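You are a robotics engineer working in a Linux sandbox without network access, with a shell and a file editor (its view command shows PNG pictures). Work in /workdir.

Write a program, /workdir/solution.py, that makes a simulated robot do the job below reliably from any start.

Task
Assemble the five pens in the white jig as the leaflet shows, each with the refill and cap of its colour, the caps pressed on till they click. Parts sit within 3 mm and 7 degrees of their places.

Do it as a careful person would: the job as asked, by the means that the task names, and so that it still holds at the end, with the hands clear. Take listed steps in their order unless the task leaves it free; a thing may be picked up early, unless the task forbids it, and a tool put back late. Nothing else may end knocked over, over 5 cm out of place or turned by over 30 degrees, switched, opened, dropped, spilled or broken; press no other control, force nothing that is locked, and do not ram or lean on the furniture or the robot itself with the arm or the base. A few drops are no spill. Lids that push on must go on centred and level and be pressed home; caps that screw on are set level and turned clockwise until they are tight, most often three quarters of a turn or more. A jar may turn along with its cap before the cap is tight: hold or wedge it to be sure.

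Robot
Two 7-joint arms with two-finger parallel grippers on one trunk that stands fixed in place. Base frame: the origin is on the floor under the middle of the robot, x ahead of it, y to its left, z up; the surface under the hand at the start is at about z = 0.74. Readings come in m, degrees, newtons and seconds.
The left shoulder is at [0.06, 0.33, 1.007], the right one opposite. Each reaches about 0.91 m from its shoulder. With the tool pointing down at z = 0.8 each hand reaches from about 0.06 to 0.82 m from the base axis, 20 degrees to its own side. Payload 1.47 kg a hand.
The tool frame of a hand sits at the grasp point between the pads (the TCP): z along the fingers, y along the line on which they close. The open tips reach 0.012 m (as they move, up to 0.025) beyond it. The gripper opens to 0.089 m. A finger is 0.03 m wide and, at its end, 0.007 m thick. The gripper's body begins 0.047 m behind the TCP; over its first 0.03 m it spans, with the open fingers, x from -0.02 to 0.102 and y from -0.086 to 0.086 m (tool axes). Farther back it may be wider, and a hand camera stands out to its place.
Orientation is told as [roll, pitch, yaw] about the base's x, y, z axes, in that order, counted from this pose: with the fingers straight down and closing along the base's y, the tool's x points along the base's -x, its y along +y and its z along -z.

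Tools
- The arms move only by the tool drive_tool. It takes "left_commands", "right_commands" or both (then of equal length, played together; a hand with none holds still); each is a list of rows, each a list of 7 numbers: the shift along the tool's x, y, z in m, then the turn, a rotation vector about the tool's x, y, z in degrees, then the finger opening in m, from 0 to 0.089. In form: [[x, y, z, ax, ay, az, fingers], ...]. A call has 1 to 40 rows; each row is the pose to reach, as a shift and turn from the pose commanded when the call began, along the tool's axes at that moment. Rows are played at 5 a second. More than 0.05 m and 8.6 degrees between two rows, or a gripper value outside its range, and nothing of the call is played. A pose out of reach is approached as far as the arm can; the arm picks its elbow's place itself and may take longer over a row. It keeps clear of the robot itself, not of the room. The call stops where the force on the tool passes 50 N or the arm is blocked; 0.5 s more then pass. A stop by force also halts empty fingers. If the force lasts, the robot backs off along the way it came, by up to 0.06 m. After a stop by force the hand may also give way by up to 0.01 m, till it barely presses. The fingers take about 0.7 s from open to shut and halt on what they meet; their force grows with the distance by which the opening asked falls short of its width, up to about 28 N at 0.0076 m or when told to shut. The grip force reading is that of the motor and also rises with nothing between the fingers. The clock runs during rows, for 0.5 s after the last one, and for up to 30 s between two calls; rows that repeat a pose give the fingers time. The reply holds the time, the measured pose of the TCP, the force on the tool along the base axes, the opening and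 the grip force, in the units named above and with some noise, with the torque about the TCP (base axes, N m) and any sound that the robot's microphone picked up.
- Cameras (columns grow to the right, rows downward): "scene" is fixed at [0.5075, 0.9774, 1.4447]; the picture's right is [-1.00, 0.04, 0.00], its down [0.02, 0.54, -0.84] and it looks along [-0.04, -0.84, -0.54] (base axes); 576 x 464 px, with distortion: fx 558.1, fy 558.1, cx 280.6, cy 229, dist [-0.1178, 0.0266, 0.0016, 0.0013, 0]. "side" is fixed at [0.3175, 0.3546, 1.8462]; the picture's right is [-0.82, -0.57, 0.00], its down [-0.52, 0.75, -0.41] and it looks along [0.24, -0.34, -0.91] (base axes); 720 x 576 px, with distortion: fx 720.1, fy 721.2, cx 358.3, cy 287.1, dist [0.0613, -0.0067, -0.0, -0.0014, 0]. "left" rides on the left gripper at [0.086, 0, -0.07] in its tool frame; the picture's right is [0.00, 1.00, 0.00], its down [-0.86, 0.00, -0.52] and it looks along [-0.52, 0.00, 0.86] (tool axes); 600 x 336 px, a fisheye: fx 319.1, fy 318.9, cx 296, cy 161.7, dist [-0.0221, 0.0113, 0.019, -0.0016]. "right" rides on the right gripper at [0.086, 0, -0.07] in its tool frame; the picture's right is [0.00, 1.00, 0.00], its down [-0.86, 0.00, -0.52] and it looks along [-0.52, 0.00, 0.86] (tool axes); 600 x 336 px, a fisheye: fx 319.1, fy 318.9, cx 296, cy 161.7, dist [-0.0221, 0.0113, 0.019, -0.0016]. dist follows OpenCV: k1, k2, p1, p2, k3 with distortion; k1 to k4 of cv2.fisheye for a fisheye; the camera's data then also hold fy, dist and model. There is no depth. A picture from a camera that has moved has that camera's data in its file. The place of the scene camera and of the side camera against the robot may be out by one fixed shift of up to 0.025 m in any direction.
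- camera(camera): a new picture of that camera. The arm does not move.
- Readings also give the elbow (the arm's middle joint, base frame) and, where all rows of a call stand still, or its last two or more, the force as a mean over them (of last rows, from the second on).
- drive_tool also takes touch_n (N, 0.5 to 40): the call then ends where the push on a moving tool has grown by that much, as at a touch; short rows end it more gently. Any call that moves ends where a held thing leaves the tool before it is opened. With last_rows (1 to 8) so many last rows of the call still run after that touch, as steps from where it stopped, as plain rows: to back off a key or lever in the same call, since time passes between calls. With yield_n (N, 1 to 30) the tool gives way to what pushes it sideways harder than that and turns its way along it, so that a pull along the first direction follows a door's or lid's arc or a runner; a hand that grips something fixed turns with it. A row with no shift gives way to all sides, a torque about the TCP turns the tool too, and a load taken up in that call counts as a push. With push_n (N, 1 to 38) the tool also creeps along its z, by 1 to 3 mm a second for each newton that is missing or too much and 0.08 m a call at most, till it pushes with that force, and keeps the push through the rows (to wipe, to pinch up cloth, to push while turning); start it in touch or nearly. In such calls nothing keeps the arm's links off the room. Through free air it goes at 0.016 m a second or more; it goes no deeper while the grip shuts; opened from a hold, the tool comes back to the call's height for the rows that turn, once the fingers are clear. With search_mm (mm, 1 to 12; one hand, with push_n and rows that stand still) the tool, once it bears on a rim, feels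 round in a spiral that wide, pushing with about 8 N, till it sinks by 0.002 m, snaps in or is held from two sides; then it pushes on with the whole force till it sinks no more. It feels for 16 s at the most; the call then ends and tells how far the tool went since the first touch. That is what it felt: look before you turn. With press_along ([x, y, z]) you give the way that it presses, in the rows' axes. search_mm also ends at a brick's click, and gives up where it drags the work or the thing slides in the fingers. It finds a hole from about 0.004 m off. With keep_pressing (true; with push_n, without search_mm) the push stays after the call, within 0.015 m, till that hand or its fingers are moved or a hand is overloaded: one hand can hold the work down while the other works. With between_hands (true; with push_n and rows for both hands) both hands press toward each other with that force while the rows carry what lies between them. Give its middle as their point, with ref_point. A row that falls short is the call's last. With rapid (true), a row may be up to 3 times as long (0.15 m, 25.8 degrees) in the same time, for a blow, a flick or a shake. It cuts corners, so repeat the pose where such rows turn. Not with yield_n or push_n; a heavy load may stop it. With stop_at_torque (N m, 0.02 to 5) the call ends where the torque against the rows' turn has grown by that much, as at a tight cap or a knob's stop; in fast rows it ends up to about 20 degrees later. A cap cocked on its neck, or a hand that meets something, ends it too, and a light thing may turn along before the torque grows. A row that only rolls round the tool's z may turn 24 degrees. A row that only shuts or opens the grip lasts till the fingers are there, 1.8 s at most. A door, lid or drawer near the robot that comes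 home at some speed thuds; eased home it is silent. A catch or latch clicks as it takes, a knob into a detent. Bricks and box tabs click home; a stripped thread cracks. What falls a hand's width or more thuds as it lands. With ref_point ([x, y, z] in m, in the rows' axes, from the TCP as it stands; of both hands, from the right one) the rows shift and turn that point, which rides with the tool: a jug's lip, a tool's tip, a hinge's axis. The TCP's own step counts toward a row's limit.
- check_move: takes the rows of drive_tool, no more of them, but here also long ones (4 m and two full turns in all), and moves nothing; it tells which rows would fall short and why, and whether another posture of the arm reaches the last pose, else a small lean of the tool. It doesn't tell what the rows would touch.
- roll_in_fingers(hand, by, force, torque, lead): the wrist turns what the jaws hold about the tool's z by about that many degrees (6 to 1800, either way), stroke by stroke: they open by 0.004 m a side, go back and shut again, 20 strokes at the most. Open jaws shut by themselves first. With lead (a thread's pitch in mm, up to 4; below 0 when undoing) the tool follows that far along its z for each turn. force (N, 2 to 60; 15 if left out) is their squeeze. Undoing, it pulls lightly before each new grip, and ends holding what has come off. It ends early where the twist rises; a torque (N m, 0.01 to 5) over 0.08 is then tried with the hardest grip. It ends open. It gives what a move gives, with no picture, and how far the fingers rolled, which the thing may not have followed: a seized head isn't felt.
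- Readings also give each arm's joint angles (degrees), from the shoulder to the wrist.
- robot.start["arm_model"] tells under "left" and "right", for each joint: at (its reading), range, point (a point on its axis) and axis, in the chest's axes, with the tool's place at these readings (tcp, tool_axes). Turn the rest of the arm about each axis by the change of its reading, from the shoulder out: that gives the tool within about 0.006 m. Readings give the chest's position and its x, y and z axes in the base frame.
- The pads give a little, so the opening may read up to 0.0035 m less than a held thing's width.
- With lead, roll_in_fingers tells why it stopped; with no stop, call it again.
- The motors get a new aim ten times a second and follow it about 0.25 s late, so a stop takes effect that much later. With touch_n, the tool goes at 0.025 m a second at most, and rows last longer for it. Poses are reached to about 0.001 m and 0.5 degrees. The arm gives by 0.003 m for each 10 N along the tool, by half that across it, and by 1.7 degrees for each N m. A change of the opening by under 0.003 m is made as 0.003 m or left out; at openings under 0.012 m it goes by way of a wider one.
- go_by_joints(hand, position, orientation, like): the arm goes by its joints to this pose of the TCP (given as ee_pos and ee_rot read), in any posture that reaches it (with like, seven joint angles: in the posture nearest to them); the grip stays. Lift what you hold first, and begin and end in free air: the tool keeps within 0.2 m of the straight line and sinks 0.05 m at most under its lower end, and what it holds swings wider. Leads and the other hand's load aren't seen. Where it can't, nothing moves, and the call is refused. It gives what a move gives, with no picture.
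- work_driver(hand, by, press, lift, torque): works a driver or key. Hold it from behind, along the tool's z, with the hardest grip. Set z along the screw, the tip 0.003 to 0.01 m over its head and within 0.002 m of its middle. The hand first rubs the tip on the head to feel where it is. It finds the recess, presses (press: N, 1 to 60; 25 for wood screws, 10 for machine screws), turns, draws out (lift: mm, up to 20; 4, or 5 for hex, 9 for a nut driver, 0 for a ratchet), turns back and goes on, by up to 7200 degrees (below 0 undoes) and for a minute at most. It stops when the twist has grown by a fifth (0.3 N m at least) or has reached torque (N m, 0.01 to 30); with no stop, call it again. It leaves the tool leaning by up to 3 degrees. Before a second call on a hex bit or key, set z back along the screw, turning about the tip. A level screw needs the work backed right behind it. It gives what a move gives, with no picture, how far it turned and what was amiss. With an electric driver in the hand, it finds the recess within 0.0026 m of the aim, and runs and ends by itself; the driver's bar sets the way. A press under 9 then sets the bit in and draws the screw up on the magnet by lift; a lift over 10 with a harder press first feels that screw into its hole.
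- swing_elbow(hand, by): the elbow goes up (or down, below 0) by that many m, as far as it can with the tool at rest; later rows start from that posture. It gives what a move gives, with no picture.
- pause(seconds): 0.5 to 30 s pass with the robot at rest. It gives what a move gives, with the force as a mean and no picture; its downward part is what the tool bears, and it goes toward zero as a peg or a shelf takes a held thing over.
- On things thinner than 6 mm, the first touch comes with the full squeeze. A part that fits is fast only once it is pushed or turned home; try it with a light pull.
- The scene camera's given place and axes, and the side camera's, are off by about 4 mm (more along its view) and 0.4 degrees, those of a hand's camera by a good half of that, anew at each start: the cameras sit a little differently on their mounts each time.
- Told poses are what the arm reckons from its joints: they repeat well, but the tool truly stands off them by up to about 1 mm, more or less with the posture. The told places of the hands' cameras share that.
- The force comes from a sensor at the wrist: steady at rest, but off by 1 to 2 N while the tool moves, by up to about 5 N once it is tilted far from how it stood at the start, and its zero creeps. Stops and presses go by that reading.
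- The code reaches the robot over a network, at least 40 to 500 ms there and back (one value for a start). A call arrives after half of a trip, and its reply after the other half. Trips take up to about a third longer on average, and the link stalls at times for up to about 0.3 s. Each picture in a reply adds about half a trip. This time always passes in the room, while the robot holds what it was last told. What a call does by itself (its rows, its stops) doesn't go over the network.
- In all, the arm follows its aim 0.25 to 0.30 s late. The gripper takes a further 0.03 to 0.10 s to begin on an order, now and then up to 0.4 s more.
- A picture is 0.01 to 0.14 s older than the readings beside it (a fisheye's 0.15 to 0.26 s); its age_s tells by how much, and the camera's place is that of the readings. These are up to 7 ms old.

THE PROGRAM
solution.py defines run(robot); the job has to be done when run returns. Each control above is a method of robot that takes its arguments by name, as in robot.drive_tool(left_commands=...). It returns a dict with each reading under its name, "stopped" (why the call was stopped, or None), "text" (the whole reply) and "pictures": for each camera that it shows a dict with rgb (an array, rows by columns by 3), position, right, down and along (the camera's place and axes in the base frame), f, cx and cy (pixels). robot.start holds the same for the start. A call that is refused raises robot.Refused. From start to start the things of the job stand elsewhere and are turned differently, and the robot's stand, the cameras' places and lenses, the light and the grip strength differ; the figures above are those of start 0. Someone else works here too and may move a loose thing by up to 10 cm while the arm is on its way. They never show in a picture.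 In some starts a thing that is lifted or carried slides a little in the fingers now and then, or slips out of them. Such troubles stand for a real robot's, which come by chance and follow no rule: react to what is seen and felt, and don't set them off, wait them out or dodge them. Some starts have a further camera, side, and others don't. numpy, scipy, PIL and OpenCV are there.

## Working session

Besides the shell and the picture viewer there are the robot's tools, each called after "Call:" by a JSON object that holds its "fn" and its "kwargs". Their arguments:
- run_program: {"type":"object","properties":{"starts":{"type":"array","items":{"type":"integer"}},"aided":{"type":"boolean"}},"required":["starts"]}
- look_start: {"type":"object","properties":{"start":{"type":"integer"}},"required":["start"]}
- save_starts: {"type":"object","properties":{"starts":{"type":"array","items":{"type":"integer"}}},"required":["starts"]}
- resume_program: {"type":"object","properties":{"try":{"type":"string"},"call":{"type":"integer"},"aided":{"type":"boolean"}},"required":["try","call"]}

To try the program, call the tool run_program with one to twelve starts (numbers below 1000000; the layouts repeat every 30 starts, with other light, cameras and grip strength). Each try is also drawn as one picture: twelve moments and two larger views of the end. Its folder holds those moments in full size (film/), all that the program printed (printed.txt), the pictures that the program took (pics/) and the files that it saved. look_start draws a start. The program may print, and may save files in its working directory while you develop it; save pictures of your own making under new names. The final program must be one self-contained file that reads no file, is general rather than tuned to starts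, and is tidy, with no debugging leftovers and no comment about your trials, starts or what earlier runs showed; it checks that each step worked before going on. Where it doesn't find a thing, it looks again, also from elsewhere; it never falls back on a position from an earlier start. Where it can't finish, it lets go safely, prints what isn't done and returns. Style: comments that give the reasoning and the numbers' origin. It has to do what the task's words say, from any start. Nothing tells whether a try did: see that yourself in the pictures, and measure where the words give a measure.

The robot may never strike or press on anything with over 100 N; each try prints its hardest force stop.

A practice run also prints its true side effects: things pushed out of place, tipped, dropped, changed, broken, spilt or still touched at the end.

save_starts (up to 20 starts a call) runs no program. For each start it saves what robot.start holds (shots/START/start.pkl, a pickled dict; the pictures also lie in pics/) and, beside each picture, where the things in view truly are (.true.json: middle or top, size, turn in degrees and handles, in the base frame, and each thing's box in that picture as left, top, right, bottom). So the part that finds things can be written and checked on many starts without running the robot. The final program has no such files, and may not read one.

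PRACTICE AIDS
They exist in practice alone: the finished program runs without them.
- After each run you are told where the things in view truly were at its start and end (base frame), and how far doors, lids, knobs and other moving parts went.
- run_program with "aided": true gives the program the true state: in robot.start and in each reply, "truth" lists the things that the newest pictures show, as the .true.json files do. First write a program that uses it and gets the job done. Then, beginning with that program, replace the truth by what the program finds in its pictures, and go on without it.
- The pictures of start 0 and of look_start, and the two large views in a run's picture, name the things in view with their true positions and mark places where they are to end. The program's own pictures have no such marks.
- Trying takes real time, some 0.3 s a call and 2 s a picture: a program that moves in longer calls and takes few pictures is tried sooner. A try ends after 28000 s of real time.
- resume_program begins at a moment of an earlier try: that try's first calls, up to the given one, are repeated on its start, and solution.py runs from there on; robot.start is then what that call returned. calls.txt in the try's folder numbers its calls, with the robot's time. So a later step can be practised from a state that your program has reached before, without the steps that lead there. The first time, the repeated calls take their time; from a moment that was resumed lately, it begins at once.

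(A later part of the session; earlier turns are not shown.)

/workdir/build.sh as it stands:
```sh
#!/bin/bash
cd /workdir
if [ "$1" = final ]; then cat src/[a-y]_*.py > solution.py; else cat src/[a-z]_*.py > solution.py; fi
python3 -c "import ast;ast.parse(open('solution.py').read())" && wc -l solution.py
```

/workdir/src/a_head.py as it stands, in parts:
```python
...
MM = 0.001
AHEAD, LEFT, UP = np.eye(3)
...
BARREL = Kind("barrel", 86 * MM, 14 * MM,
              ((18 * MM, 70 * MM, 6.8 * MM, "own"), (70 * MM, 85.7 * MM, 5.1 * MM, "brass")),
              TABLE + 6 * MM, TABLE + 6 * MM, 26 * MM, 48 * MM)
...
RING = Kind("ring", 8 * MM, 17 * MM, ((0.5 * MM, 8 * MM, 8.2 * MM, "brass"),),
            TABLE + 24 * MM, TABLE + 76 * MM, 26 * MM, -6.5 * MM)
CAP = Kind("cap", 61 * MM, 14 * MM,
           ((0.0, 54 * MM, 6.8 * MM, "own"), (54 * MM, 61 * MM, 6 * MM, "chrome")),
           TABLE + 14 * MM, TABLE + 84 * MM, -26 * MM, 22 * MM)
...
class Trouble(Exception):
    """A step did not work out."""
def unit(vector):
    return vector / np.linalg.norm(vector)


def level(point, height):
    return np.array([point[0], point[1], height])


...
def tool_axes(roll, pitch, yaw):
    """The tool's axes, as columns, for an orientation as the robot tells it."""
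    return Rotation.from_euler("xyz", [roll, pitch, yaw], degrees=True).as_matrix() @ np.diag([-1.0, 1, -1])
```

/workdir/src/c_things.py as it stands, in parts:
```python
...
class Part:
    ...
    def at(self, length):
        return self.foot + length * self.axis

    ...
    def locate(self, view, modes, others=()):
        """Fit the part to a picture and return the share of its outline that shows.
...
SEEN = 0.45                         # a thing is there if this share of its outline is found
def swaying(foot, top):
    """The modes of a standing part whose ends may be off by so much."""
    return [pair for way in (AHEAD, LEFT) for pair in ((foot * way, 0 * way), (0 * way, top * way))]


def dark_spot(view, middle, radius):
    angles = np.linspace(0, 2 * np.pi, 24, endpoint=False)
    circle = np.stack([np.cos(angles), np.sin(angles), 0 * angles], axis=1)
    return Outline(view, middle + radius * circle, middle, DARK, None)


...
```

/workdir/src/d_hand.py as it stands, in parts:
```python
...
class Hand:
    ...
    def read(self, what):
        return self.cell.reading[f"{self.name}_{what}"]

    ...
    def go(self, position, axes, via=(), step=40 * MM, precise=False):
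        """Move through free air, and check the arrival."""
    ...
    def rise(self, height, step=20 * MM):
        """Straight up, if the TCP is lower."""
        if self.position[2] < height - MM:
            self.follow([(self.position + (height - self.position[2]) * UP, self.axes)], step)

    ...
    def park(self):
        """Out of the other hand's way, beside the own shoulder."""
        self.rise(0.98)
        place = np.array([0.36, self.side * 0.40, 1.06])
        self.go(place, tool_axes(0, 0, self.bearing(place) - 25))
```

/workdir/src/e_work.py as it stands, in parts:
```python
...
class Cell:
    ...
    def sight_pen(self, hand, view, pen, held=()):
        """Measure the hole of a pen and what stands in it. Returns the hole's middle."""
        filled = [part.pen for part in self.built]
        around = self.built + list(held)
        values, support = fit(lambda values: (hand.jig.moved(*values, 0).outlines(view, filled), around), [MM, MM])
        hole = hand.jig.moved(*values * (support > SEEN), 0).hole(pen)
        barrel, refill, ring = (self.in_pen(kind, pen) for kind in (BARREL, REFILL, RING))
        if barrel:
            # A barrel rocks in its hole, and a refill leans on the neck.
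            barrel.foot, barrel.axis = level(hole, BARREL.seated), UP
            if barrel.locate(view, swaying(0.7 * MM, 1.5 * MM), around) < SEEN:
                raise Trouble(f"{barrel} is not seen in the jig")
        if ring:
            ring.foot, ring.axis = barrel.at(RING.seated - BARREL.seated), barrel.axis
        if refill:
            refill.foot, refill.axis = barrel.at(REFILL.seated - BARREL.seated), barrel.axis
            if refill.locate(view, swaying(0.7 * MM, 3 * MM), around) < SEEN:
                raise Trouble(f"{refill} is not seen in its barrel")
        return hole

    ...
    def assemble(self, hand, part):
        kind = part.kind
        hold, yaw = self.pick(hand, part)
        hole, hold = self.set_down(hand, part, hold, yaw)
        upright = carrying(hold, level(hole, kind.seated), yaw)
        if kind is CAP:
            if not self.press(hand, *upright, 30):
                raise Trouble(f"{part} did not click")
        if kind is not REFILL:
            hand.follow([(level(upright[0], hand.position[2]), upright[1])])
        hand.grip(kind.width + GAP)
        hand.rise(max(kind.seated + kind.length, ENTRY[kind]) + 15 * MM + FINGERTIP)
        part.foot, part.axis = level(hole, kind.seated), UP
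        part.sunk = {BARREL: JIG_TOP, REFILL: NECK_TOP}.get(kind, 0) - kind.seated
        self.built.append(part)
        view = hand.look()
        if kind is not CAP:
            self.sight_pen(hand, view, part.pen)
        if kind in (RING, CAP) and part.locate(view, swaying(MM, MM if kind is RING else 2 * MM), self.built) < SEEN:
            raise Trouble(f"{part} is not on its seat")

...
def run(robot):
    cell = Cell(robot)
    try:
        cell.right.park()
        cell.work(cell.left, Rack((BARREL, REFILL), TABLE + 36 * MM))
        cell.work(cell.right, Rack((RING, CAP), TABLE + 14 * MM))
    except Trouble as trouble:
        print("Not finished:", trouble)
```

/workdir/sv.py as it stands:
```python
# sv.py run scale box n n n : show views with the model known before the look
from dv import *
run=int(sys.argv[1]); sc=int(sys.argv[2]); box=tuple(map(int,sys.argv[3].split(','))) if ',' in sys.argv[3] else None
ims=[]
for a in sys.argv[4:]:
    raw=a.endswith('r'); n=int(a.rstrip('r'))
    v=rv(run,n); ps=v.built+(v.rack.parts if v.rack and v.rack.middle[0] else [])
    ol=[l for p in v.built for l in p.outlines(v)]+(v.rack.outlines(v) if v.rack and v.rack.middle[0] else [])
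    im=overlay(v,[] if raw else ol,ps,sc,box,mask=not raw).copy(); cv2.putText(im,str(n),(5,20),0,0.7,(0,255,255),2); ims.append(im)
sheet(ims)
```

```bash
cd /workdir && python3 sv.py 14 5 230,60,400,230 74 74r 70 70r 73 73r
```

```text
(no output)
```

View /workdir/tmp/a.png

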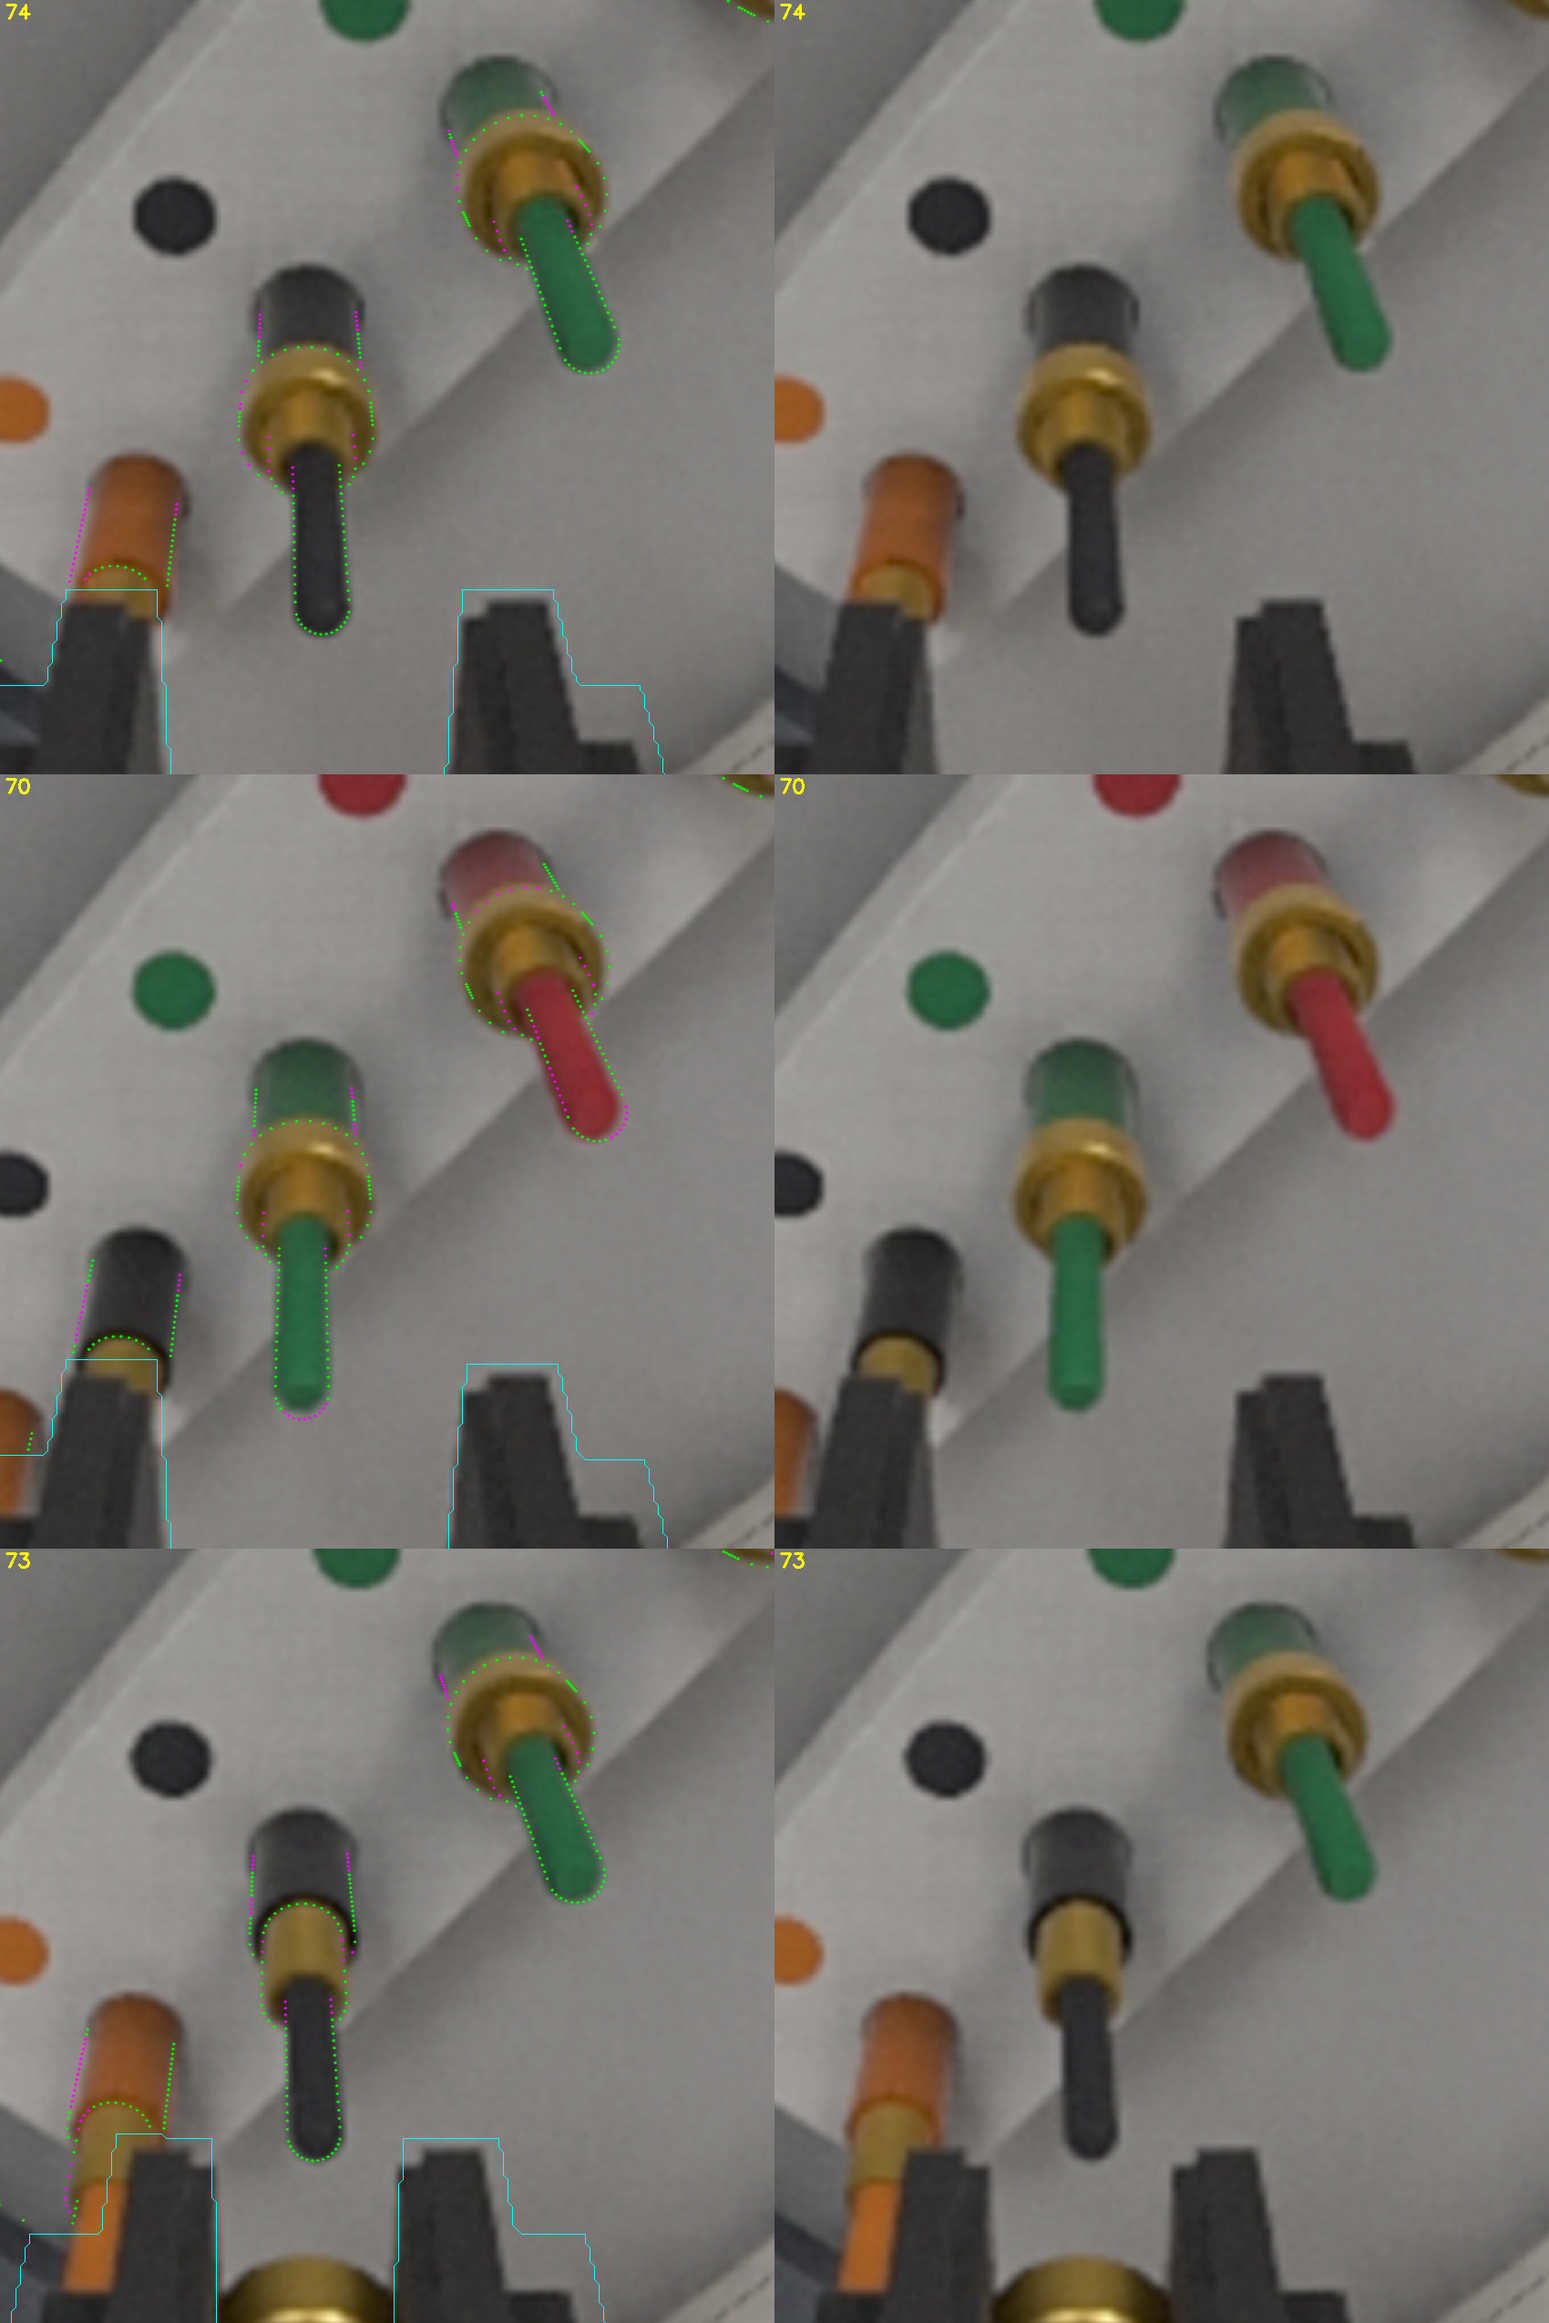

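```bash
cd /workdir && python3 - <<'E'
import re
def sub(f,a,b):
    s=open(f).read(); assert s.count(a)==1,(f,a,s.count(a)); open(f,'w').write(s.replace(a,b))
sub('src/d_hand.py','''        """Out of the other hand's way, beside the own shoulder."""
        self.rise(0.98)
        place = np.array([0.36, self.side * 0.40, 1.06])
        self.go(place, tool_axes(0, 0, self.bearing(place) - 25))
''','''        """Out of the other hand's way, with the elbow up and the last joint wound the way the plans expect."""
        self.rise(1.0)
        place = np.array([0.36, self.side * 0.40, 1.06])
        bearing = self.bearing(place)
        self.cell.reading = self.cell.robot.go_by_joints(
            hand=self.name, position=place.tolist(), orientation=[0, 0, float(bearing - 25)],
            like=[float(-self.side * bearing), -20, 0, 125, 0, 80, self.side * 155])
''')
sub('src/e_work.py','''            barrel.foot, barrel.axis = level(hole, BARREL.seated), UP
            if barrel.locate(view, swaying(0.7 * MM, 1.5 * MM), around) < SEEN:
                raise Trouble(f"{barrel} is not seen in the jig")
        if ring:
            ring.foot, ring.axis = barrel.at(RING.seated - BARREL.seated), barrel.axis
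''','''            barrel.foot, barrel.axis = level(hole, BARREL.seated), UP
        if ring:                    # it hides most of the barrel, and rides on it with 1 mm of play
            ring.foot, ring.axis = level(hole, RING.seated), UP
            if ring.locate(view, shifting(1.5 * MM), around) < SEEN:
                raise Trouble(f"{ring} is not seen on its barrel")
            barrel.axis = unit(ring.foot - barrel.foot)
            barrel.locate(view, swaying(0.5 * MM, 0.7 * MM), around)
        elif barrel and barrel.locate(view, swaying(0.7 * MM, 1.5 * MM), around) < SEEN:
            raise Trouble(f"{barrel} is not seen in the jig")
''')
sub('src/e_work.py','''        if kind in (RING, CAP) and part.locate(view, swaying(MM, MM if kind is RING else 2 * MM), self.built) < SEEN:''','''        elif part.locate(view, swaying(MM, 2 * MM), self.built) < SEEN:''')
sub('src/c_things.py','''def dark_spot(''','''def shifting(spread):
    """The modes of a part that may stand so much aside, but upright."""
    return [(spread * way, spread * way) for way in (AHEAD, LEFT)]


def dark_spot(''')
sub('src/e_work.py','''        cell.right.park()
''','''        cell.right.park()
        cell.left.park()
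''')
E
./build.sh
```

```text
1096 solution.py
```

Call:
{"fn": "run_program", "kwargs": {"starts": [0,1,2,3,4,5,6,7,13,17,26,28], "aided": true}}

```text
start 0: the program ran to its end; ended at 182 s after 104 calls; force stops 0; side effects: none; picture: runs/016_start0/film.png
truly, at the start (base frame, m): pen barrel middle [0.666, 0.277, 0.789], turned -78.0 degrees; pen refill middle [0.599, 0.208, 0.795], turned -78.0 degrees; centre ring middle [0.508, -0.201, 0.768], turned -92.0 degrees; pen barrel middle [0.549, 0.251, 0.789], turned -78.0 degrees; pen refill middle [0.717, 0.234, 0.795], turned -78.0 degrees; centre ring middle [0.548, -0.202, 0.768], turned -92.0 degrees; pen barrel middle [0.705, 0.286, 0.789], turned -78.0 degrees; pen refill middle [0.638, 0.217, 0.795], turned -78.0 degrees; centre ring middle [0.588, -0.203, 0.768], turned -92.0 degrees; pen barrel middle [0.588, 0.26, 0.789], turned -78.0 degrees; pen refill middle [0.56, 0.199, 0.795], turned -78.0 degrees; centre ring middle [0.628, -0.205, 0.768], turned -92.0 degrees; pen barrel middle [0.627, 0.269, 0.789], turned -78.0 degrees; pen refill middle [0.678, 0.226, 0.795], turned -78.0 degrees; centre ring middle [0.668, -0.206, 0.768], turned -92.0 degrees; pen cap middle [0.588, -0.255, 0.784], turned -92.0 degrees
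truly, at the end (base frame, m): pen barrel middle [0.638, 0.06, 0.789], turned -97.0 degrees; pen refill middle [0.6, 0.208, 0.795], turned -78.0 degrees; centre ring middle [0.508, -0.201, 0.768], turned -92.0 degrees; pen barrel middle [0.638, 0.02, 0.789], turned -94.0 degrees; pen refill middle [0.717, 0.234, 0.795], turned -77.0 degrees; centre ring middle [0.548, -0.202, 0.768], turned -92.0 degrees; pen barrel middle [0.703, 0.287, 0.789], turned -57.0 degrees; pen refill middle [0.639, 0.217, 0.795], turned -78.0 degrees; centre ring middle [0.588, -0.203, 0.768], turned -92.0 degrees; pen barrel middle [0.638, -0.06, 0.789], turned -102.0 degrees; pen refill middle [0.56, 0.2, 0.795], turned -77.0 degrees; centre ring middle [0.628, -0.205, 0.768], turned -92.0 degrees; pen barrel middle [0.638, -0.1, 0.789], turned -97.0 degrees; pen refill middle [0.678, 0.226, 0.795], turned -78.0 degrees; centre ring middle [0.668, -0.206, 0.768], turned -92.0 degrees; pen cap middle [0.588, -0.255, 0.784], turned -92.0 degrees
TROUBLE 27 the barrel of pen 3 has left the fingers
Not finished: the barrel of pen 3 has left the fingers

start 1: the program ran to its end; ended at 796 s after 484 calls; force stops 0; side effects: none; picture: runs/016_start1/film.png
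truly, at the start (base frame, m): pen barrel middle [0.633, 0.293, 0.789], turned -88.0 degrees; pen refill middle [0.555, 0.238, 0.795], turned -88.0 degrees; centre ring middle [0.567, -0.098, 0.768], turned -90.0 degrees; pen barrel middle [0.513, 0.289, 0.789], turned -88.0 degrees; pen refill middle [0.675, 0.242, 0.795], turned -88.0 degrees; centre ring middle [0.607, -0.097, 0.768], turned -90.0 degrees; pen barrel middle [0.673, 0.295, 0.789], turned -88.0 degrees; pen refill middle [0.595, 0.239, 0.795], turned -88.0 degrees; centre ring middle [0.647, -0.097, 0.768], turned -90.0 degrees; pen barrel middle [0.553, 0.291, 0.789], turned -88.0 degrees; pen refill middle [0.515, 0.236, 0.795], turned -88.0 degrees; centre ring middle [0.687, -0.097, 0.768], turned -90.0 degrees; pen barrel middle [0.593, 0.292, 0.789], turned -88.0 degrees; pen refill middle [0.636, 0.24, 0.795], turned -88.0 degrees; centre ring middle [0.727, -0.097, 0.768], turned -90.0 degrees; pen cap middle [0.648, -0.149, 0.784], turned -90.0 degrees
truly, at the end (base frame, m): pen barrel middle [0.638, 0.16, 0.789], turned -98.0 degrees; pen refill middle [0.639, 0.16, 0.813], turned -92.0 degrees; centre ring middle [0.638, 0.16, 0.82], turned -89.0 degrees; pen barrel middle [0.638, 0.12, 0.789], turned -100.0 degrees; pen refill middle [0.638, 0.12, 0.813], turned -103.0 degrees; centre ring middle [0.638, 0.12, 0.82], turned -20.0 degrees; pen barrel middle [0.638, 0.08, 0.789], turned -103.0 degrees; pen refill middle [0.638, 0.08, 0.813], turned -99.0 degrees; centre ring middle [0.638, 0.08, 0.82], turned -20.0 degrees; pen barrel middle [0.638, 0.04, 0.789], turned -103.0 degrees; pen refill middle [0.638, 0.041, 0.813], turned -104.0 degrees; centre ring middle [0.638,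 0.041, 0.82], turned -61.0 degrees; pen barrel middle [0.639, 0.0, 0.789], turned -104.0 degrees; pen refill middle [0.639, 0.0, 0.813], turned -112.0 degrees; centre ring middle [0.638, 0.0, 0.82], turned -104.0 degrees; pen cap middle [0.64, 0.16, 0.855], turned -91.0 degrees

start 2: the program ran to its end; ended at 333 s after 207 calls; force stops 0; side effects: refill red is still touched; barrel red does not stay where it was left; picture: runs/016_start2/film.png
truly, at the start (base frame, m): pen barrel middle [0.674, 0.245, 0.789], turned -106.0 degrees; pen refill middle [0.583, 0.216, 0.795], turned -106.0 degrees; centre ring middle [0.45, -0.045, 0.768], turned -126.0 degrees; pen barrel middle [0.559, 0.278, 0.789], turned -106.0 degrees; pen refill middle [0.699, 0.183, 0.795], turned -106.0 degrees; centre ring middle [0.483, -0.068, 0.768], turned -126.0 degrees; pen barrel middle [0.713, 0.234, 0.789], turned -106.0 degrees; pen refill middle [0.622, 0.205, 0.795], turned -106.0 degrees; centre ring middle [0.515, -0.092, 0.768], turned -126.0 degrees; pen barrel middle [0.597, 0.267, 0.789], turned -106.0 degrees; pen refill middle [0.544, 0.227, 0.795], turned -106.0 degrees; centre ring middle [0.547, -0.115, 0.768], turned -126.0 degrees; pen barrel middle [0.636, 0.256, 0.789], turned -106.0 degrees; pen refill middle [0.661, 0.194, 0.795], turned -106.0 degrees; centre ring middle [0.58, -0.139, 0.768], turned -126.0 degrees; pen cap middle [0.486, -0.135, 0.784], turned -126.0 degrees
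truly, at the end (base frame, m): pen barrel middle [0.588, 0.11, 0.789], turned -101.0 degrees; pen refill middle [0.588, 0.11, 0.813], turned -115.0 degrees; centre ring middle [0.45, -0.045, 0.768], turned -126.0 degrees; pen barrel middle [0.589, 0.07, 0.841], turned -107.0 degrees; pen refill middle [0.588, 0.069, 0.906], turned -120.0 degrees; centre ring middle [0.483, -0.068, 0.768], turned -126.0 degrees; pen barrel middle [0.588, 0.03, 0.789], turned -110.0 degrees; pen refill middle [0.587, 0.03, 0.813], turned -126.0 degrees; centre ring middle [0.515, -0.092, 0.768], turned -126.0 degrees; pen barrel middle [0.588, -0.01, 0.789], turned -111.0 degrees; pen refill middle [0.588, -0.01, 0.813], turned -126.0 degrees; centre ring middle [0.547, -0.115, 0.768], turned -126.0 degrees; pen barrel middle [0.588, -0.05, 0.789], turned -116.0 degrees; pen refill middle [0.588, -0.05, 0.813], turned -130.0 degrees; centre ring middle [0.58, -0.139, 0.768], turned -126.0 degrees; pen cap middle [0.486, -0.135, 0.784], turned -126.0 degrees
TROUBLE 50 the barrel of pen 2 is not seen in the jig
Not finished: the barrel of pen 2 is not seen in the jig

start 3: the program ran to its end; ended at 754 s after 452 calls; force stops 0; side effects: none; picture: runs/016_start3/film.png
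truly, at the start (base frame, m): pen barrel middle [0.563, 0.204, 0.789], turned -77.0 degrees; pen refill middle [0.498, 0.135, 0.795], turned -77.0 degrees; centre ring middle [0.412, -0.237, 0.768], turned -86.0 degrees; pen barrel middle [0.446, 0.177, 0.789], turned -77.0 degrees; pen refill middle [0.615, 0.162, 0.795], turned -77.0 degrees; centre ring middle [0.452, -0.234, 0.768], turned -86.0 degrees; pen barrel middle [0.602, 0.214, 0.789], turned -77.0 degrees; pen refill middle [0.537, 0.144, 0.795], turned -77.0 degrees; centre ring middle [0.492, -0.23, 0.768], turned -86.0 degrees; pen barrel middle [0.485, 0.186, 0.789], turned -77.0 degrees; pen refill middle [0.459, 0.125, 0.795], turned -77.0 degrees; centre ring middle [0.532, -0.227, 0.768], turned -86.0 degrees; pen barrel middle [0.524, 0.195, 0.789], turned -77.0 degrees; pen refill middle [0.576, 0.153, 0.795], turned -77.0 degrees; centre ring middle [0.572, -0.224, 0.768], turned -86.0 degrees; pen cap middle [0.497, -0.282, 0.784], turned -86.0 degrees
truly, at the end (base frame, m): pen barrel middle [0.588, 0.06, 0.789], turned -91.0 degrees; pen refill middle [0.588, 0.06, 0.813], turned -84.0 degrees; centre ring middle [0.588, 0.061, 0.82], turned -105.0 degrees; pen barrel middle [0.588, 0.02, 0.789], turned -93.0 degrees; pen refill middle [0.587, 0.02, 0.813], turned -91.0 degrees; centre ring middle [0.588, 0.02, 0.82], turned -79.0 degrees; pen barrel middle [0.588, -0.02, 0.789], turned -95.0 degrees; pen refill middle [0.586, -0.02, 0.813], turned -87.0 degrees; centre ring middle [0.586, -0.02, 0.82], turned -79.0 degrees; pen barrel middle [0.588, -0.06, 0.789], turned -101.0 degrees; pen refill middle [0.588, -0.059, 0.813], turned -86.0 degrees; centre ring middle [0.588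, -0.059, 0.82], turned -84.0 degrees; pen barrel middle [0.589, -0.1, 0.789], turned -101.0 degrees; pen refill middle [0.588, -0.1, 0.813], turned -96.0 degrees; centre ring middle [0.588, -0.099, 0.82], turned -80.0 degrees; pen cap middle [0.59, 0.06, 0.855], turned -88.0 degrees

start 4: the program ran to its end; ended at 747 s after 453 calls; force stops 0; side effects: none; picture: runs/016_start4/film.png
truly, at the start (base frame, m): pen barrel middle [0.655, 0.18, 0.789], turned -91.0 degrees; pen refill middle [0.574, 0.128, 0.795], turned -91.0 degrees; centre ring middle [0.526, -0.301, 0.768], turned -77.0 degrees; pen barrel middle [0.535, 0.181, 0.789], turned -91.0 degrees; pen refill middle [0.694, 0.126, 0.795], turned -91.0 degrees; centre ring middle [0.565, -0.292, 0.768], turned -77.0 degrees; pen barrel middle [0.695, 0.179, 0.789], turned -91.0 degrees; pen refill middle [0.614, 0.127, 0.795], turned -91.0 degrees; centre ring middle [0.604, -0.283, 0.768], turned -77.0 degrees; pen barrel middle [0.575, 0.181, 0.789], turned -91.0 degrees; pen refill middle [0.534, 0.128, 0.795], turned -91.0 degrees; centre ring middle [0.643, -0.274, 0.768], turned -77.0 degrees; pen barrel middle [0.615, 0.18, 0.789], turned -91.0 degrees; pen refill middle [0.655, 0.127, 0.795], turned -91.0 degrees; centre ring middle [0.682, -0.265, 0.768], turned -77.0 degrees; pen cap middle [0.617, -0.333, 0.784], turned -77.0 degrees
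truly, at the end (base frame, m): pen barrel middle [0.638, 0.01, 0.789], turned -106.0 degrees; pen refill middle [0.638, 0.01, 0.813], turned -96.0 degrees; centre ring middle [0.638, 0.011, 0.82], turned -118.0 degrees; pen barrel middle [0.638, -0.03, 0.789], turned -105.0 degrees; pen refill middle [0.639, -0.03, 0.813], turned -105.0 degrees; centre ring middle [0.638, -0.029, 0.82], turned -77.0 degrees; pen barrel middle [0.638, -0.07, 0.789], turned -116.0 degrees; pen refill middle [0.639, -0.07, 0.813], turned -106.0 degrees; centre ring middle [0.638, -0.07, 0.82], turned -73.0 degrees; pen barrel middle [0.638, -0.11, 0.789], turned -110.0 degrees; pen refill middle [0.638, -0.11, 0.813], turned -105.0 degrees; centre ring middle [0.638, -0.11, 0.82], turned -76.0 degrees; pen barrel middle [0.638, -0.15, 0.789], turned -112.0 degrees; pen refill middle [0.639, -0.15, 0.813], turned -116.0 degrees; centre ring middle [0.639, -0.15, 0.82], turned -77.0 degrees; pen cap middle [0.639, 0.01, 0.855], turned -92.0 degrees

start 5: the program ran to its end; ended at 568 s after 355 calls; force stops 0; side effects: hood green is still touched; picture: runs/016_start5/film.png
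truly, at the start (base frame, m): pen barrel middle [0.641, 0.195, 0.789], turned -102.0 degrees; pen refill middle [0.552, 0.159, 0.795], turned -102.0 degrees; centre ring middle [0.507, -0.192, 0.768], turned -91.0 degrees; pen barrel middle [0.523, 0.219, 0.789], turned -102.0 degrees; pen refill middle [0.67, 0.135, 0.795], turned -102.0 degrees; centre ring middle [0.547, -0.192, 0.768], turned -91.0 degrees; pen barrel middle [0.68, 0.187, 0.789], turned -102.0 degrees; pen refill middle [0.591, 0.151, 0.795], turned -102.0 degrees; centre ring middle [0.587, -0.193, 0.768], turned -91.0 degrees; pen barrel middle [0.562, 0.211, 0.789], turned -102.0 degrees; pen refill middle [0.513, 0.167, 0.795], turned -102.0 degrees; centre ring middle [0.627, -0.194, 0.768], turned -91.0 degrees; pen barrel middle [0.602, 0.203, 0.789], turned -102.0 degrees; pen refill middle [0.631, 0.143, 0.795], turned -102.0 degrees; centre ring middle [0.667, -0.195, 0.768], turned -91.0 degrees; pen cap middle [0.588, -0.245, 0.784], turned -91.0 degrees
truly, at the end (base frame, m): pen barrel middle [0.538, 0.06, 0.789], turned -108.0 degrees; pen refill middle [0.537, 0.06, 0.813], turned -115.0 degrees; centre ring middle [0.537, 0.06, 0.82], turned -97.0 degrees; pen barrel middle [0.538, 0.02, 0.789], turned -112.0 degrees; pen refill middle [0.538, 0.02, 0.813], turned -116.0 degrees; centre ring middle [0.538, 0.02, 0.82], turned -81.0 degrees; pen barrel middle [0.538, -0.02, 0.789], turned -118.0 degrees; pen refill middle [0.536, -0.021, 0.813], turned -128.0 degrees; centre ring middle [0.536, -0.021, 0.82], turned -65.0 degrees; pen barrel middle [0.538, -0.06, 0.789], turned -117.0 degrees; pen refill middle [0.538, -0.06, 0.813], turned -117.0 degrees; centre ring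 middle [0.538, -0.06, 0.82], turned -86.0 degrees; pen barrel middle [0.538, -0.1, 0.789], turned -122.0 degrees; pen refill middle [0.538, -0.1, 0.813], turned -131.0 degrees; centre ring middle [0.538, -0.1, 0.82], turned -86.0 degrees; pen cap middle [0.588, -0.245, 0.784], turned -91.0 degrees
TROUBLE 82 the cap of pen 3 did not click
Not finished: the cap of pen 3 did not click

start 6: the program ran to its end; ended at 639 s after 407 calls; force stops 0; side effects: none; picture: runs/016_start6/film.png
truly, at the start (base frame, m): pen barrel middle [0.604, 0.205, 0.789], turned -96.0 degrees; pen refill middle [0.519, 0.161, 0.795], turned -96.0 degrees; centre ring middle [0.464, -0.257, 0.768], turned -70.0 degrees; pen barrel middle [0.485, 0.218, 0.789], turned -96.0 degrees; pen refill middle [0.639, 0.148, 0.795], turned -96.0 degrees; centre ring middle [0.502, -0.243, 0.768], turned -70.0 degrees; pen barrel middle [0.644, 0.2, 0.789], turned -96.0 degrees; pen refill middle [0.559, 0.157, 0.795], turned -96.0 degrees; centre ring middle [0.54, -0.23, 0.768], turned -70.0 degrees; pen barrel middle [0.525, 0.214, 0.789], turned -96.0 degrees; pen refill middle [0.479, 0.166, 0.795], turned -96.0 degrees; centre ring middle [0.577, -0.216, 0.768], turned -70.0 degrees; pen barrel middle [0.565, 0.209, 0.789], turned -96.0 degrees; pen refill middle [0.599, 0.152, 0.795], turned -96.0 degrees; centre ring middle [0.615, -0.203, 0.768], turned -70.0 degrees; pen cap middle [0.559, -0.278, 0.784], turned -70.0 degrees
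truly, at the end (base frame, m): pen barrel middle [0.538, 0.06, 0.789], turned -104.0 degrees; pen refill middle [0.538, 0.06, 0.813], turned -101.0 degrees; centre ring middle [0.538, 0.061, 0.82], turned -100.0 degrees; pen barrel middle [0.538, 0.021, 0.789], turned -112.0 degrees; pen refill middle [0.538, 0.021, 0.813], turned -111.0 degrees; centre ring middle [0.538, 0.021, 0.82], turned -81.0 degrees; pen barrel middle [0.538, -0.02, 0.789], turned -118.0 degrees; pen refill middle [0.538, -0.02, 0.813], turned -117.0 degrees; centre ring middle [0.538, -0.02, 0.82], turned -80.0 degrees; pen barrel middle [0.538, -0.06, 0.789], turned -117.0 degrees; pen refill middle [0.538, -0.06, 0.813], turned -86.0 degrees; centre ring middle [0.538, -0.06, 0.82], turned -81.0 degrees; pen barrel middle [0.538, -0.1, 0.789], turned -121.0 degrees; pen refill middle [0.538, -0.1, 0.813], turned -120.0 degrees; centre ring middle [0.538, -0.1, 0.82], turned -81.0 degrees; pen cap middle [0.557, -0.231, 0.785], turned -87.0 degrees
TROUBLE 95 the right hand did not reach [0.537 0.061 0.933]: stopped in row 4 (right hand): the held thing left the tool; the commanded pose is now the measured one
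Not finished: the right hand did not reach [0.537 0.061 0.933]: stopped in row 4 (right hand): the held thing left the tool; the commanded pose is now the measured one

start 7: the program ran to its end; ended at 229 s after 143 calls; force stops 0; side effects: none; picture: runs/016_start7/film.png
truly, at the start (base frame, m): pen barrel middle [0.602, 0.085, 0.789], turned -81.0 degrees; pen refill middle [0.531, 0.02, 0.795], turned -81.0 degrees; centre ring middle [0.548, -0.273, 0.768], turned -103.0 degrees; pen barrel middle [0.483, 0.066, 0.789], turned -81.0 degrees; pen refill middle [0.65, 0.039, 0.795], turned -81.0 degrees; centre ring middle [0.587, -0.282, 0.768], turned -103.0 degrees; pen barrel middle [0.641, 0.092, 0.789], turned -81.0 degrees; pen refill middle [0.571, 0.027, 0.795], turned -81.0 degrees; centre ring middle [0.626, -0.291, 0.768], turned -103.0 degrees; pen barrel middle [0.523, 0.073, 0.789], turned -81.0 degrees; pen refill middle [0.492, 0.014, 0.795], turned -81.0 degrees; centre ring middle [0.665, -0.3, 0.768], turned -103.0 degrees; pen barrel middle [0.562, 0.079, 0.789], turned -81.0 degrees; pen refill middle [0.611, 0.033, 0.795], turned -81.0 degrees; centre ring middle [0.704, -0.309, 0.768], turned -103.0 degrees; pen cap middle [0.616, -0.342, 0.784], turned -103.0 degrees
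truly, at the end (base frame, m): pen barrel middle [0.638, -0.04, 0.789], turned -91.0 degrees; pen refill middle [0.533, 0.021, 0.795], turned -93.0 degrees; centre ring middle [0.548, -0.273, 0.768], turned -103.0 degrees; pen barrel middle [0.638, -0.079, 0.789], turned -92.0 degrees; pen refill middle [0.651, 0.039, 0.795], turned -81.0 degrees; centre ring middle [0.587, -0.282, 0.768], turned -103.0 degrees; pen barrel middle [0.638, -0.12, 0.789], turned -96.0 degrees; pen refill middle [0.572, 0.027, 0.795], turned -81.0 degrees; centre ring middle [0.626, -0.291, 0.768], turned -103.0 degrees; pen barrel middle [0.638, -0.16, 0.789], turned -96.0 degrees; pen refill middle [0.639, -0.161, 0.813], turned -85.0 degrees; centre ring middle [0.665, -0.3, 0.768], turned -103.0 degrees; pen barrel middle [0.638, -0.2, 0.789], turned -96.0 degrees; pen refill middle [0.611, 0.033, 0.795], turned -81.0 degrees; centre ring middle [0.704, -0.309, 0.768], turned -103.0 degrees; pen cap middle [0.616, -0.342, 0.784], turned -103.0 degrees
TROUBLE 35 the refill of pen 1 has left the fingers
Not finished: the refill of pen 1 has left the fingers

start 13: the program ran to its end; ended at 111 s after 71 calls; force stops 0; side effects: none; picture: runs/016_start13/film.png
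truly, at the start (base frame, m): pen barrel middle [0.758, 0.251, 0.789], turned -91.0 degrees; pen refill middle [0.677, 0.2, 0.795], turned -91.0 degrees; centre ring middle [0.567, -0.182, 0.768], turned -71.0 degrees; pen barrel middle [0.638, 0.254, 0.789], turned -91.0 degrees; pen refill middle [0.797, 0.197, 0.795], turned -91.0 degrees; centre ring middle [0.605, -0.169, 0.768], turned -71.0 degrees; pen barrel middle [0.798, 0.25, 0.789], turned -91.0 degrees; pen refill middle [0.717, 0.199, 0.795], turned -91.0 degrees; centre ring middle [0.643, -0.156, 0.768], turned -71.0 degrees; pen barrel middle [0.678, 0.253, 0.789], turned -91.0 degrees; pen refill middle [0.637, 0.201, 0.795], turned -91.0 degrees; centre ring middle [0.681, -0.142, 0.768], turned -71.0 degrees; pen barrel middle [0.718, 0.252, 0.789], turned -91.0 degrees; pen refill middle [0.758, 0.198, 0.795], turned -91.0 degrees; centre ring middle [0.719, -0.129, 0.768], turned -71.0 degrees; pen cap middle [0.661, -0.204, 0.784], turned -71.0 degrees
truly, at the end (base frame, m): pen barrel middle [0.758, 0.251, 0.789], turned -91.0 degrees; pen refill middle [0.677, 0.2, 0.795], turned -91.0 degrees; centre ring middle [0.567, -0.182, 0.768], turned -71.0 degrees; pen barrel middle [0.638, 0.07, 0.789], turned -101.0 degrees; pen refill middle [0.797, 0.197, 0.795], turned -91.0 degrees; centre ring middle [0.605, -0.169, 0.768], turned -71.0 degrees; pen barrel middle [0.798, 0.25, 0.789], turned -91.0 degrees; pen refill middle [0.717, 0.199, 0.795], turned -91.0 degrees; centre ring middle [0.643, -0.156, 0.768], turned -71.0 degrees; pen barrel middle [0.638, -0.01, 0.789], turned -111.0 degrees; pen refill middle [0.637, 0.201, 0.795], turned -91.0 degrees; centre ring middle [0.681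, -0.142, 0.768], turned -71.0 degrees; pen barrel middle [0.707, 0.009, 0.751], turned -15.0 degrees; pen refill middle [0.758, 0.198, 0.795], turned -91.0 degrees; centre ring middle [0.719, -0.129, 0.768], turned -71.0 degrees; pen cap middle [0.661, -0.204, 0.784], turned -71.0 degrees
TROUBLE 20 the left hand did not reach [ 0.638 -0.049  0.889]: stopped in row 9 (left hand): the held thing left the tool; the commanded pose is now the measured one
Not finished: the left hand did not reach [ 0.638 -0.049  0.889]: stopped in row 9 (left hand): the held thing left the tool; the commanded pose is now the measured one

start 17: the program ran to its end; ended at 677 s after 378 calls; force stops 0; side effects: hood orange is still touched; picture: runs/016_start17/film.png
truly, at the start (base frame, m): pen barrel middle [0.731, 0.231, 0.789], turned -81.0 degrees; pen refill middle [0.661, 0.166, 0.795], turned -81.0 degrees; centre ring middle [0.533, -0.127, 0.768], turned -119.0 degrees; pen barrel middle [0.613, 0.212, 0.789], turned -81.0 degrees; pen refill middle [0.78, 0.186, 0.795], turned -81.0 degrees; centre ring middle [0.569, -0.146, 0.768], turned -119.0 degrees; pen barrel middle [0.771, 0.238, 0.789], turned -81.0 degrees; pen refill middle [0.701, 0.172, 0.795], turned -81.0 degrees; centre ring middle [0.604, -0.165, 0.768], turned -119.0 degrees; pen barrel middle [0.652, 0.218, 0.789], turned -81.0 degrees; pen refill middle [0.622, 0.159, 0.795], turned -81.0 degrees; centre ring middle [0.639, -0.184, 0.768], turned -119.0 degrees; pen barrel middle [0.692, 0.225, 0.789], turned -81.0 degrees; pen refill middle [0.741, 0.179, 0.795], turned -81.0 degrees; centre ring middle [0.674, -0.204, 0.768], turned -119.0 degrees; pen cap middle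 [0.58, -0.212, 0.784], turned -119.0 degrees
truly, at the end (base frame, m): pen barrel middle [0.688, 0.06, 0.789], turned -90.0 degrees; pen refill middle [0.689, 0.06, 0.813], turned -86.0 degrees; centre ring middle [0.688, 0.06, 0.82], turned -150.0 degrees; pen barrel middle [0.688, 0.021, 0.789], turned -94.0 degrees; pen refill middle [0.688, 0.021, 0.813], turned -96.0 degrees; centre ring middle [0.688, 0.02, 0.82], turned -91.0 degrees; pen barrel middle [0.688, -0.02, 0.789], turned -104.0 degrees; pen refill middle [0.688, -0.02, 0.813], turned -95.0 degrees; centre ring middle [0.688, -0.02, 0.82], turned -169.0 degrees; pen barrel middle [0.688, -0.06, 0.789], turned -105.0 degrees; pen refill middle [0.688, -0.06, 0.813], turned -95.0 degrees; centre ring middle [0.688, -0.059, 0.82], turned -78.0 degrees; pen barrel middle [0.688, -0.1, 0.789], turned -109.0 degrees; pen refill middle [0.687, -0.1, 0.813], turned -98.0 degrees; centre ring middle [0.687, -0.1, 0.82], turned -169.0 degrees; pen cap middle [0.58, -0.211, 0.784], turned -119.0 degrees
TROUBLE 87 the cap of pen 5 did not click
Not finished: the cap of pen 5 did not click

start 26: the program ran to its end; ended at 855 s after 463 calls; force stops 0; side effects: none; picture: runs/016_start26/film.png
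truly, at the start (base frame, m): pen barrel middle [0.661, 0.147, 0.789], turned -97.0 degrees; pen refill middle [0.575, 0.104, 0.795], turned -97.0 degrees; centre ring middle [0.548, -0.282, 0.768], turned -62.0 degrees; pen barrel middle [0.542, 0.162, 0.789], turned -97.0 degrees; pen refill middle [0.694, 0.089, 0.795], turned -97.0 degrees; centre ring middle [0.584, -0.263, 0.768], turned -62.0 degrees; pen barrel middle [0.701, 0.142, 0.789], turned -97.0 degrees; pen refill middle [0.615, 0.099, 0.795], turned -97.0 degrees; centre ring middle [0.619, -0.244, 0.768], turned -62.0 degrees; pen barrel middle [0.582, 0.157, 0.789], turned -97.0 degrees; pen refill middle [0.535, 0.11, 0.795], turned -97.0 degrees; centre ring middle [0.654, -0.226, 0.768], turned -62.0 degrees; pen barrel middle [0.621, 0.152, 0.789], turned -97.0 degrees; pen refill middle [0.655, 0.094, 0.795], turned -97.0 degrees; centre ring middle [0.69, -0.207, 0.768], turned -62.0 degrees; pen cap middle [0.645, -0.29, 0.784], turned -62.0 degrees
truly, at the end (base frame, m): pen barrel middle [0.638, 0.01, 0.789], turned -119.0 degrees; pen refill middle [0.639, 0.01, 0.813], turned -78.0 degrees; centre ring middle [0.638, 0.01, 0.82], turned -91.0 degrees; pen barrel middle [0.638, -0.03, 0.789], turned -112.0 degrees; pen refill middle [0.638, -0.029, 0.813], turned -106.0 degrees; centre ring middle [0.638, -0.03, 0.82], turned -99.0 degrees; pen barrel middle [0.638, -0.07, 0.789], turned -119.0 degrees; pen refill middle [0.638, -0.07, 0.813], turned -113.0 degrees; centre ring middle [0.638, -0.07, 0.82], turned -84.0 degrees; pen barrel middle [0.638, -0.11, 0.789], turned -116.0 degrees; pen refill middle [0.639, -0.11, 0.813], turned -96.0 degrees; centre ring middle [0.638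, -0.11, 0.82], turned -83.0 degrees; pen barrel middle [0.638, -0.15, 0.789], turned -124.0 degrees; pen refill middle [0.639, -0.15, 0.813], turned -118.0 degrees; centre ring middle [0.638, -0.15, 0.82], turned -43.0 degrees; pen cap middle [0.64, 0.01, 0.855], turned -94.0 degrees

start 28: the program ran to its end; ended at 227 s after 130 calls; force stops 0; side effects: refill black is still touched; picture: runs/016_start28/film.png
truly, at the start (base frame, m): pen barrel middle [0.681, 0.198, 0.789], turned -65.0 degrees; pen refill middle [0.631, 0.116, 0.795], turned -65.0 degrees; centre ring middle [0.601, -0.277, 0.768], turned -77.0 degrees; pen barrel middle [0.572, 0.147, 0.789], turned -65.0 degrees; pen refill middle [0.74, 0.167, 0.795], turned -65.0 degrees; centre ring middle [0.64, -0.268, 0.768], turned -77.0 degrees; pen barrel middle [0.717, 0.214, 0.789], turned -65.0 degrees; pen refill middle [0.667, 0.133, 0.795], turned -65.0 degrees; centre ring middle [0.679, -0.259, 0.768], turned -77.0 degrees; pen barrel middle [0.608, 0.164, 0.789], turned -65.0 degrees; pen refill middle [0.594, 0.099, 0.795], turned -65.0 degrees; centre ring middle [0.718, -0.25, 0.768], turned -77.0 degrees; pen barrel middle [0.644, 0.181, 0.789], turned -65.0 degrees; pen refill middle [0.704, 0.15, 0.795], turned -65.0 degrees; centre ring middle [0.757, -0.241, 0.768], turned -77.0 degrees; pen cap middle [0.692, -0.31, 0.784], turned -77.0 degrees
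truly, at the end (base frame, m): pen barrel middle [0.688, 0.01, 0.789], turned -81.0 degrees; pen refill middle [0.631, 0.116, 0.795], turned -65.0 degrees; centre ring middle [0.601, -0.277, 0.768], turned -77.0 degrees; pen barrel middle [0.688, -0.029, 0.789], turned -85.0 degrees; pen refill middle [0.74, 0.167, 0.795], turned -65.0 degrees; centre ring middle [0.64, -0.268, 0.768], turned -77.0 degrees; pen barrel middle [0.688, -0.069, 0.789], turned -85.0 degrees; pen refill middle [0.667, 0.133, 0.795], turned -65.0 degrees; centre ring middle [0.679, -0.259, 0.768], turned -77.0 degrees; pen barrel middle [0.687, -0.11, 0.841], turned -92.0 degrees; pen refill middle [0.688, -0.11, 0.906], turned -80.0 degrees; centre ring middle [0.718, -0.25, 0.768], turned -77.0 degrees; pen barrel middle [0.688, -0.149, 0.789], turned -95.0 degrees; pen refill middle [0.704, 0.15, 0.795], turned -65.0 degrees; centre ring middle [0.757, -0.241, 0.768], turned -77.0 degrees; pen cap middle [0.692, -0.31, 0.784], turned -77.0 degrees
TROUBLE 33 the barrel of pen 4 is not seen in the jig
Not finished: the barrel of pen 4 is not seen in the jig
```

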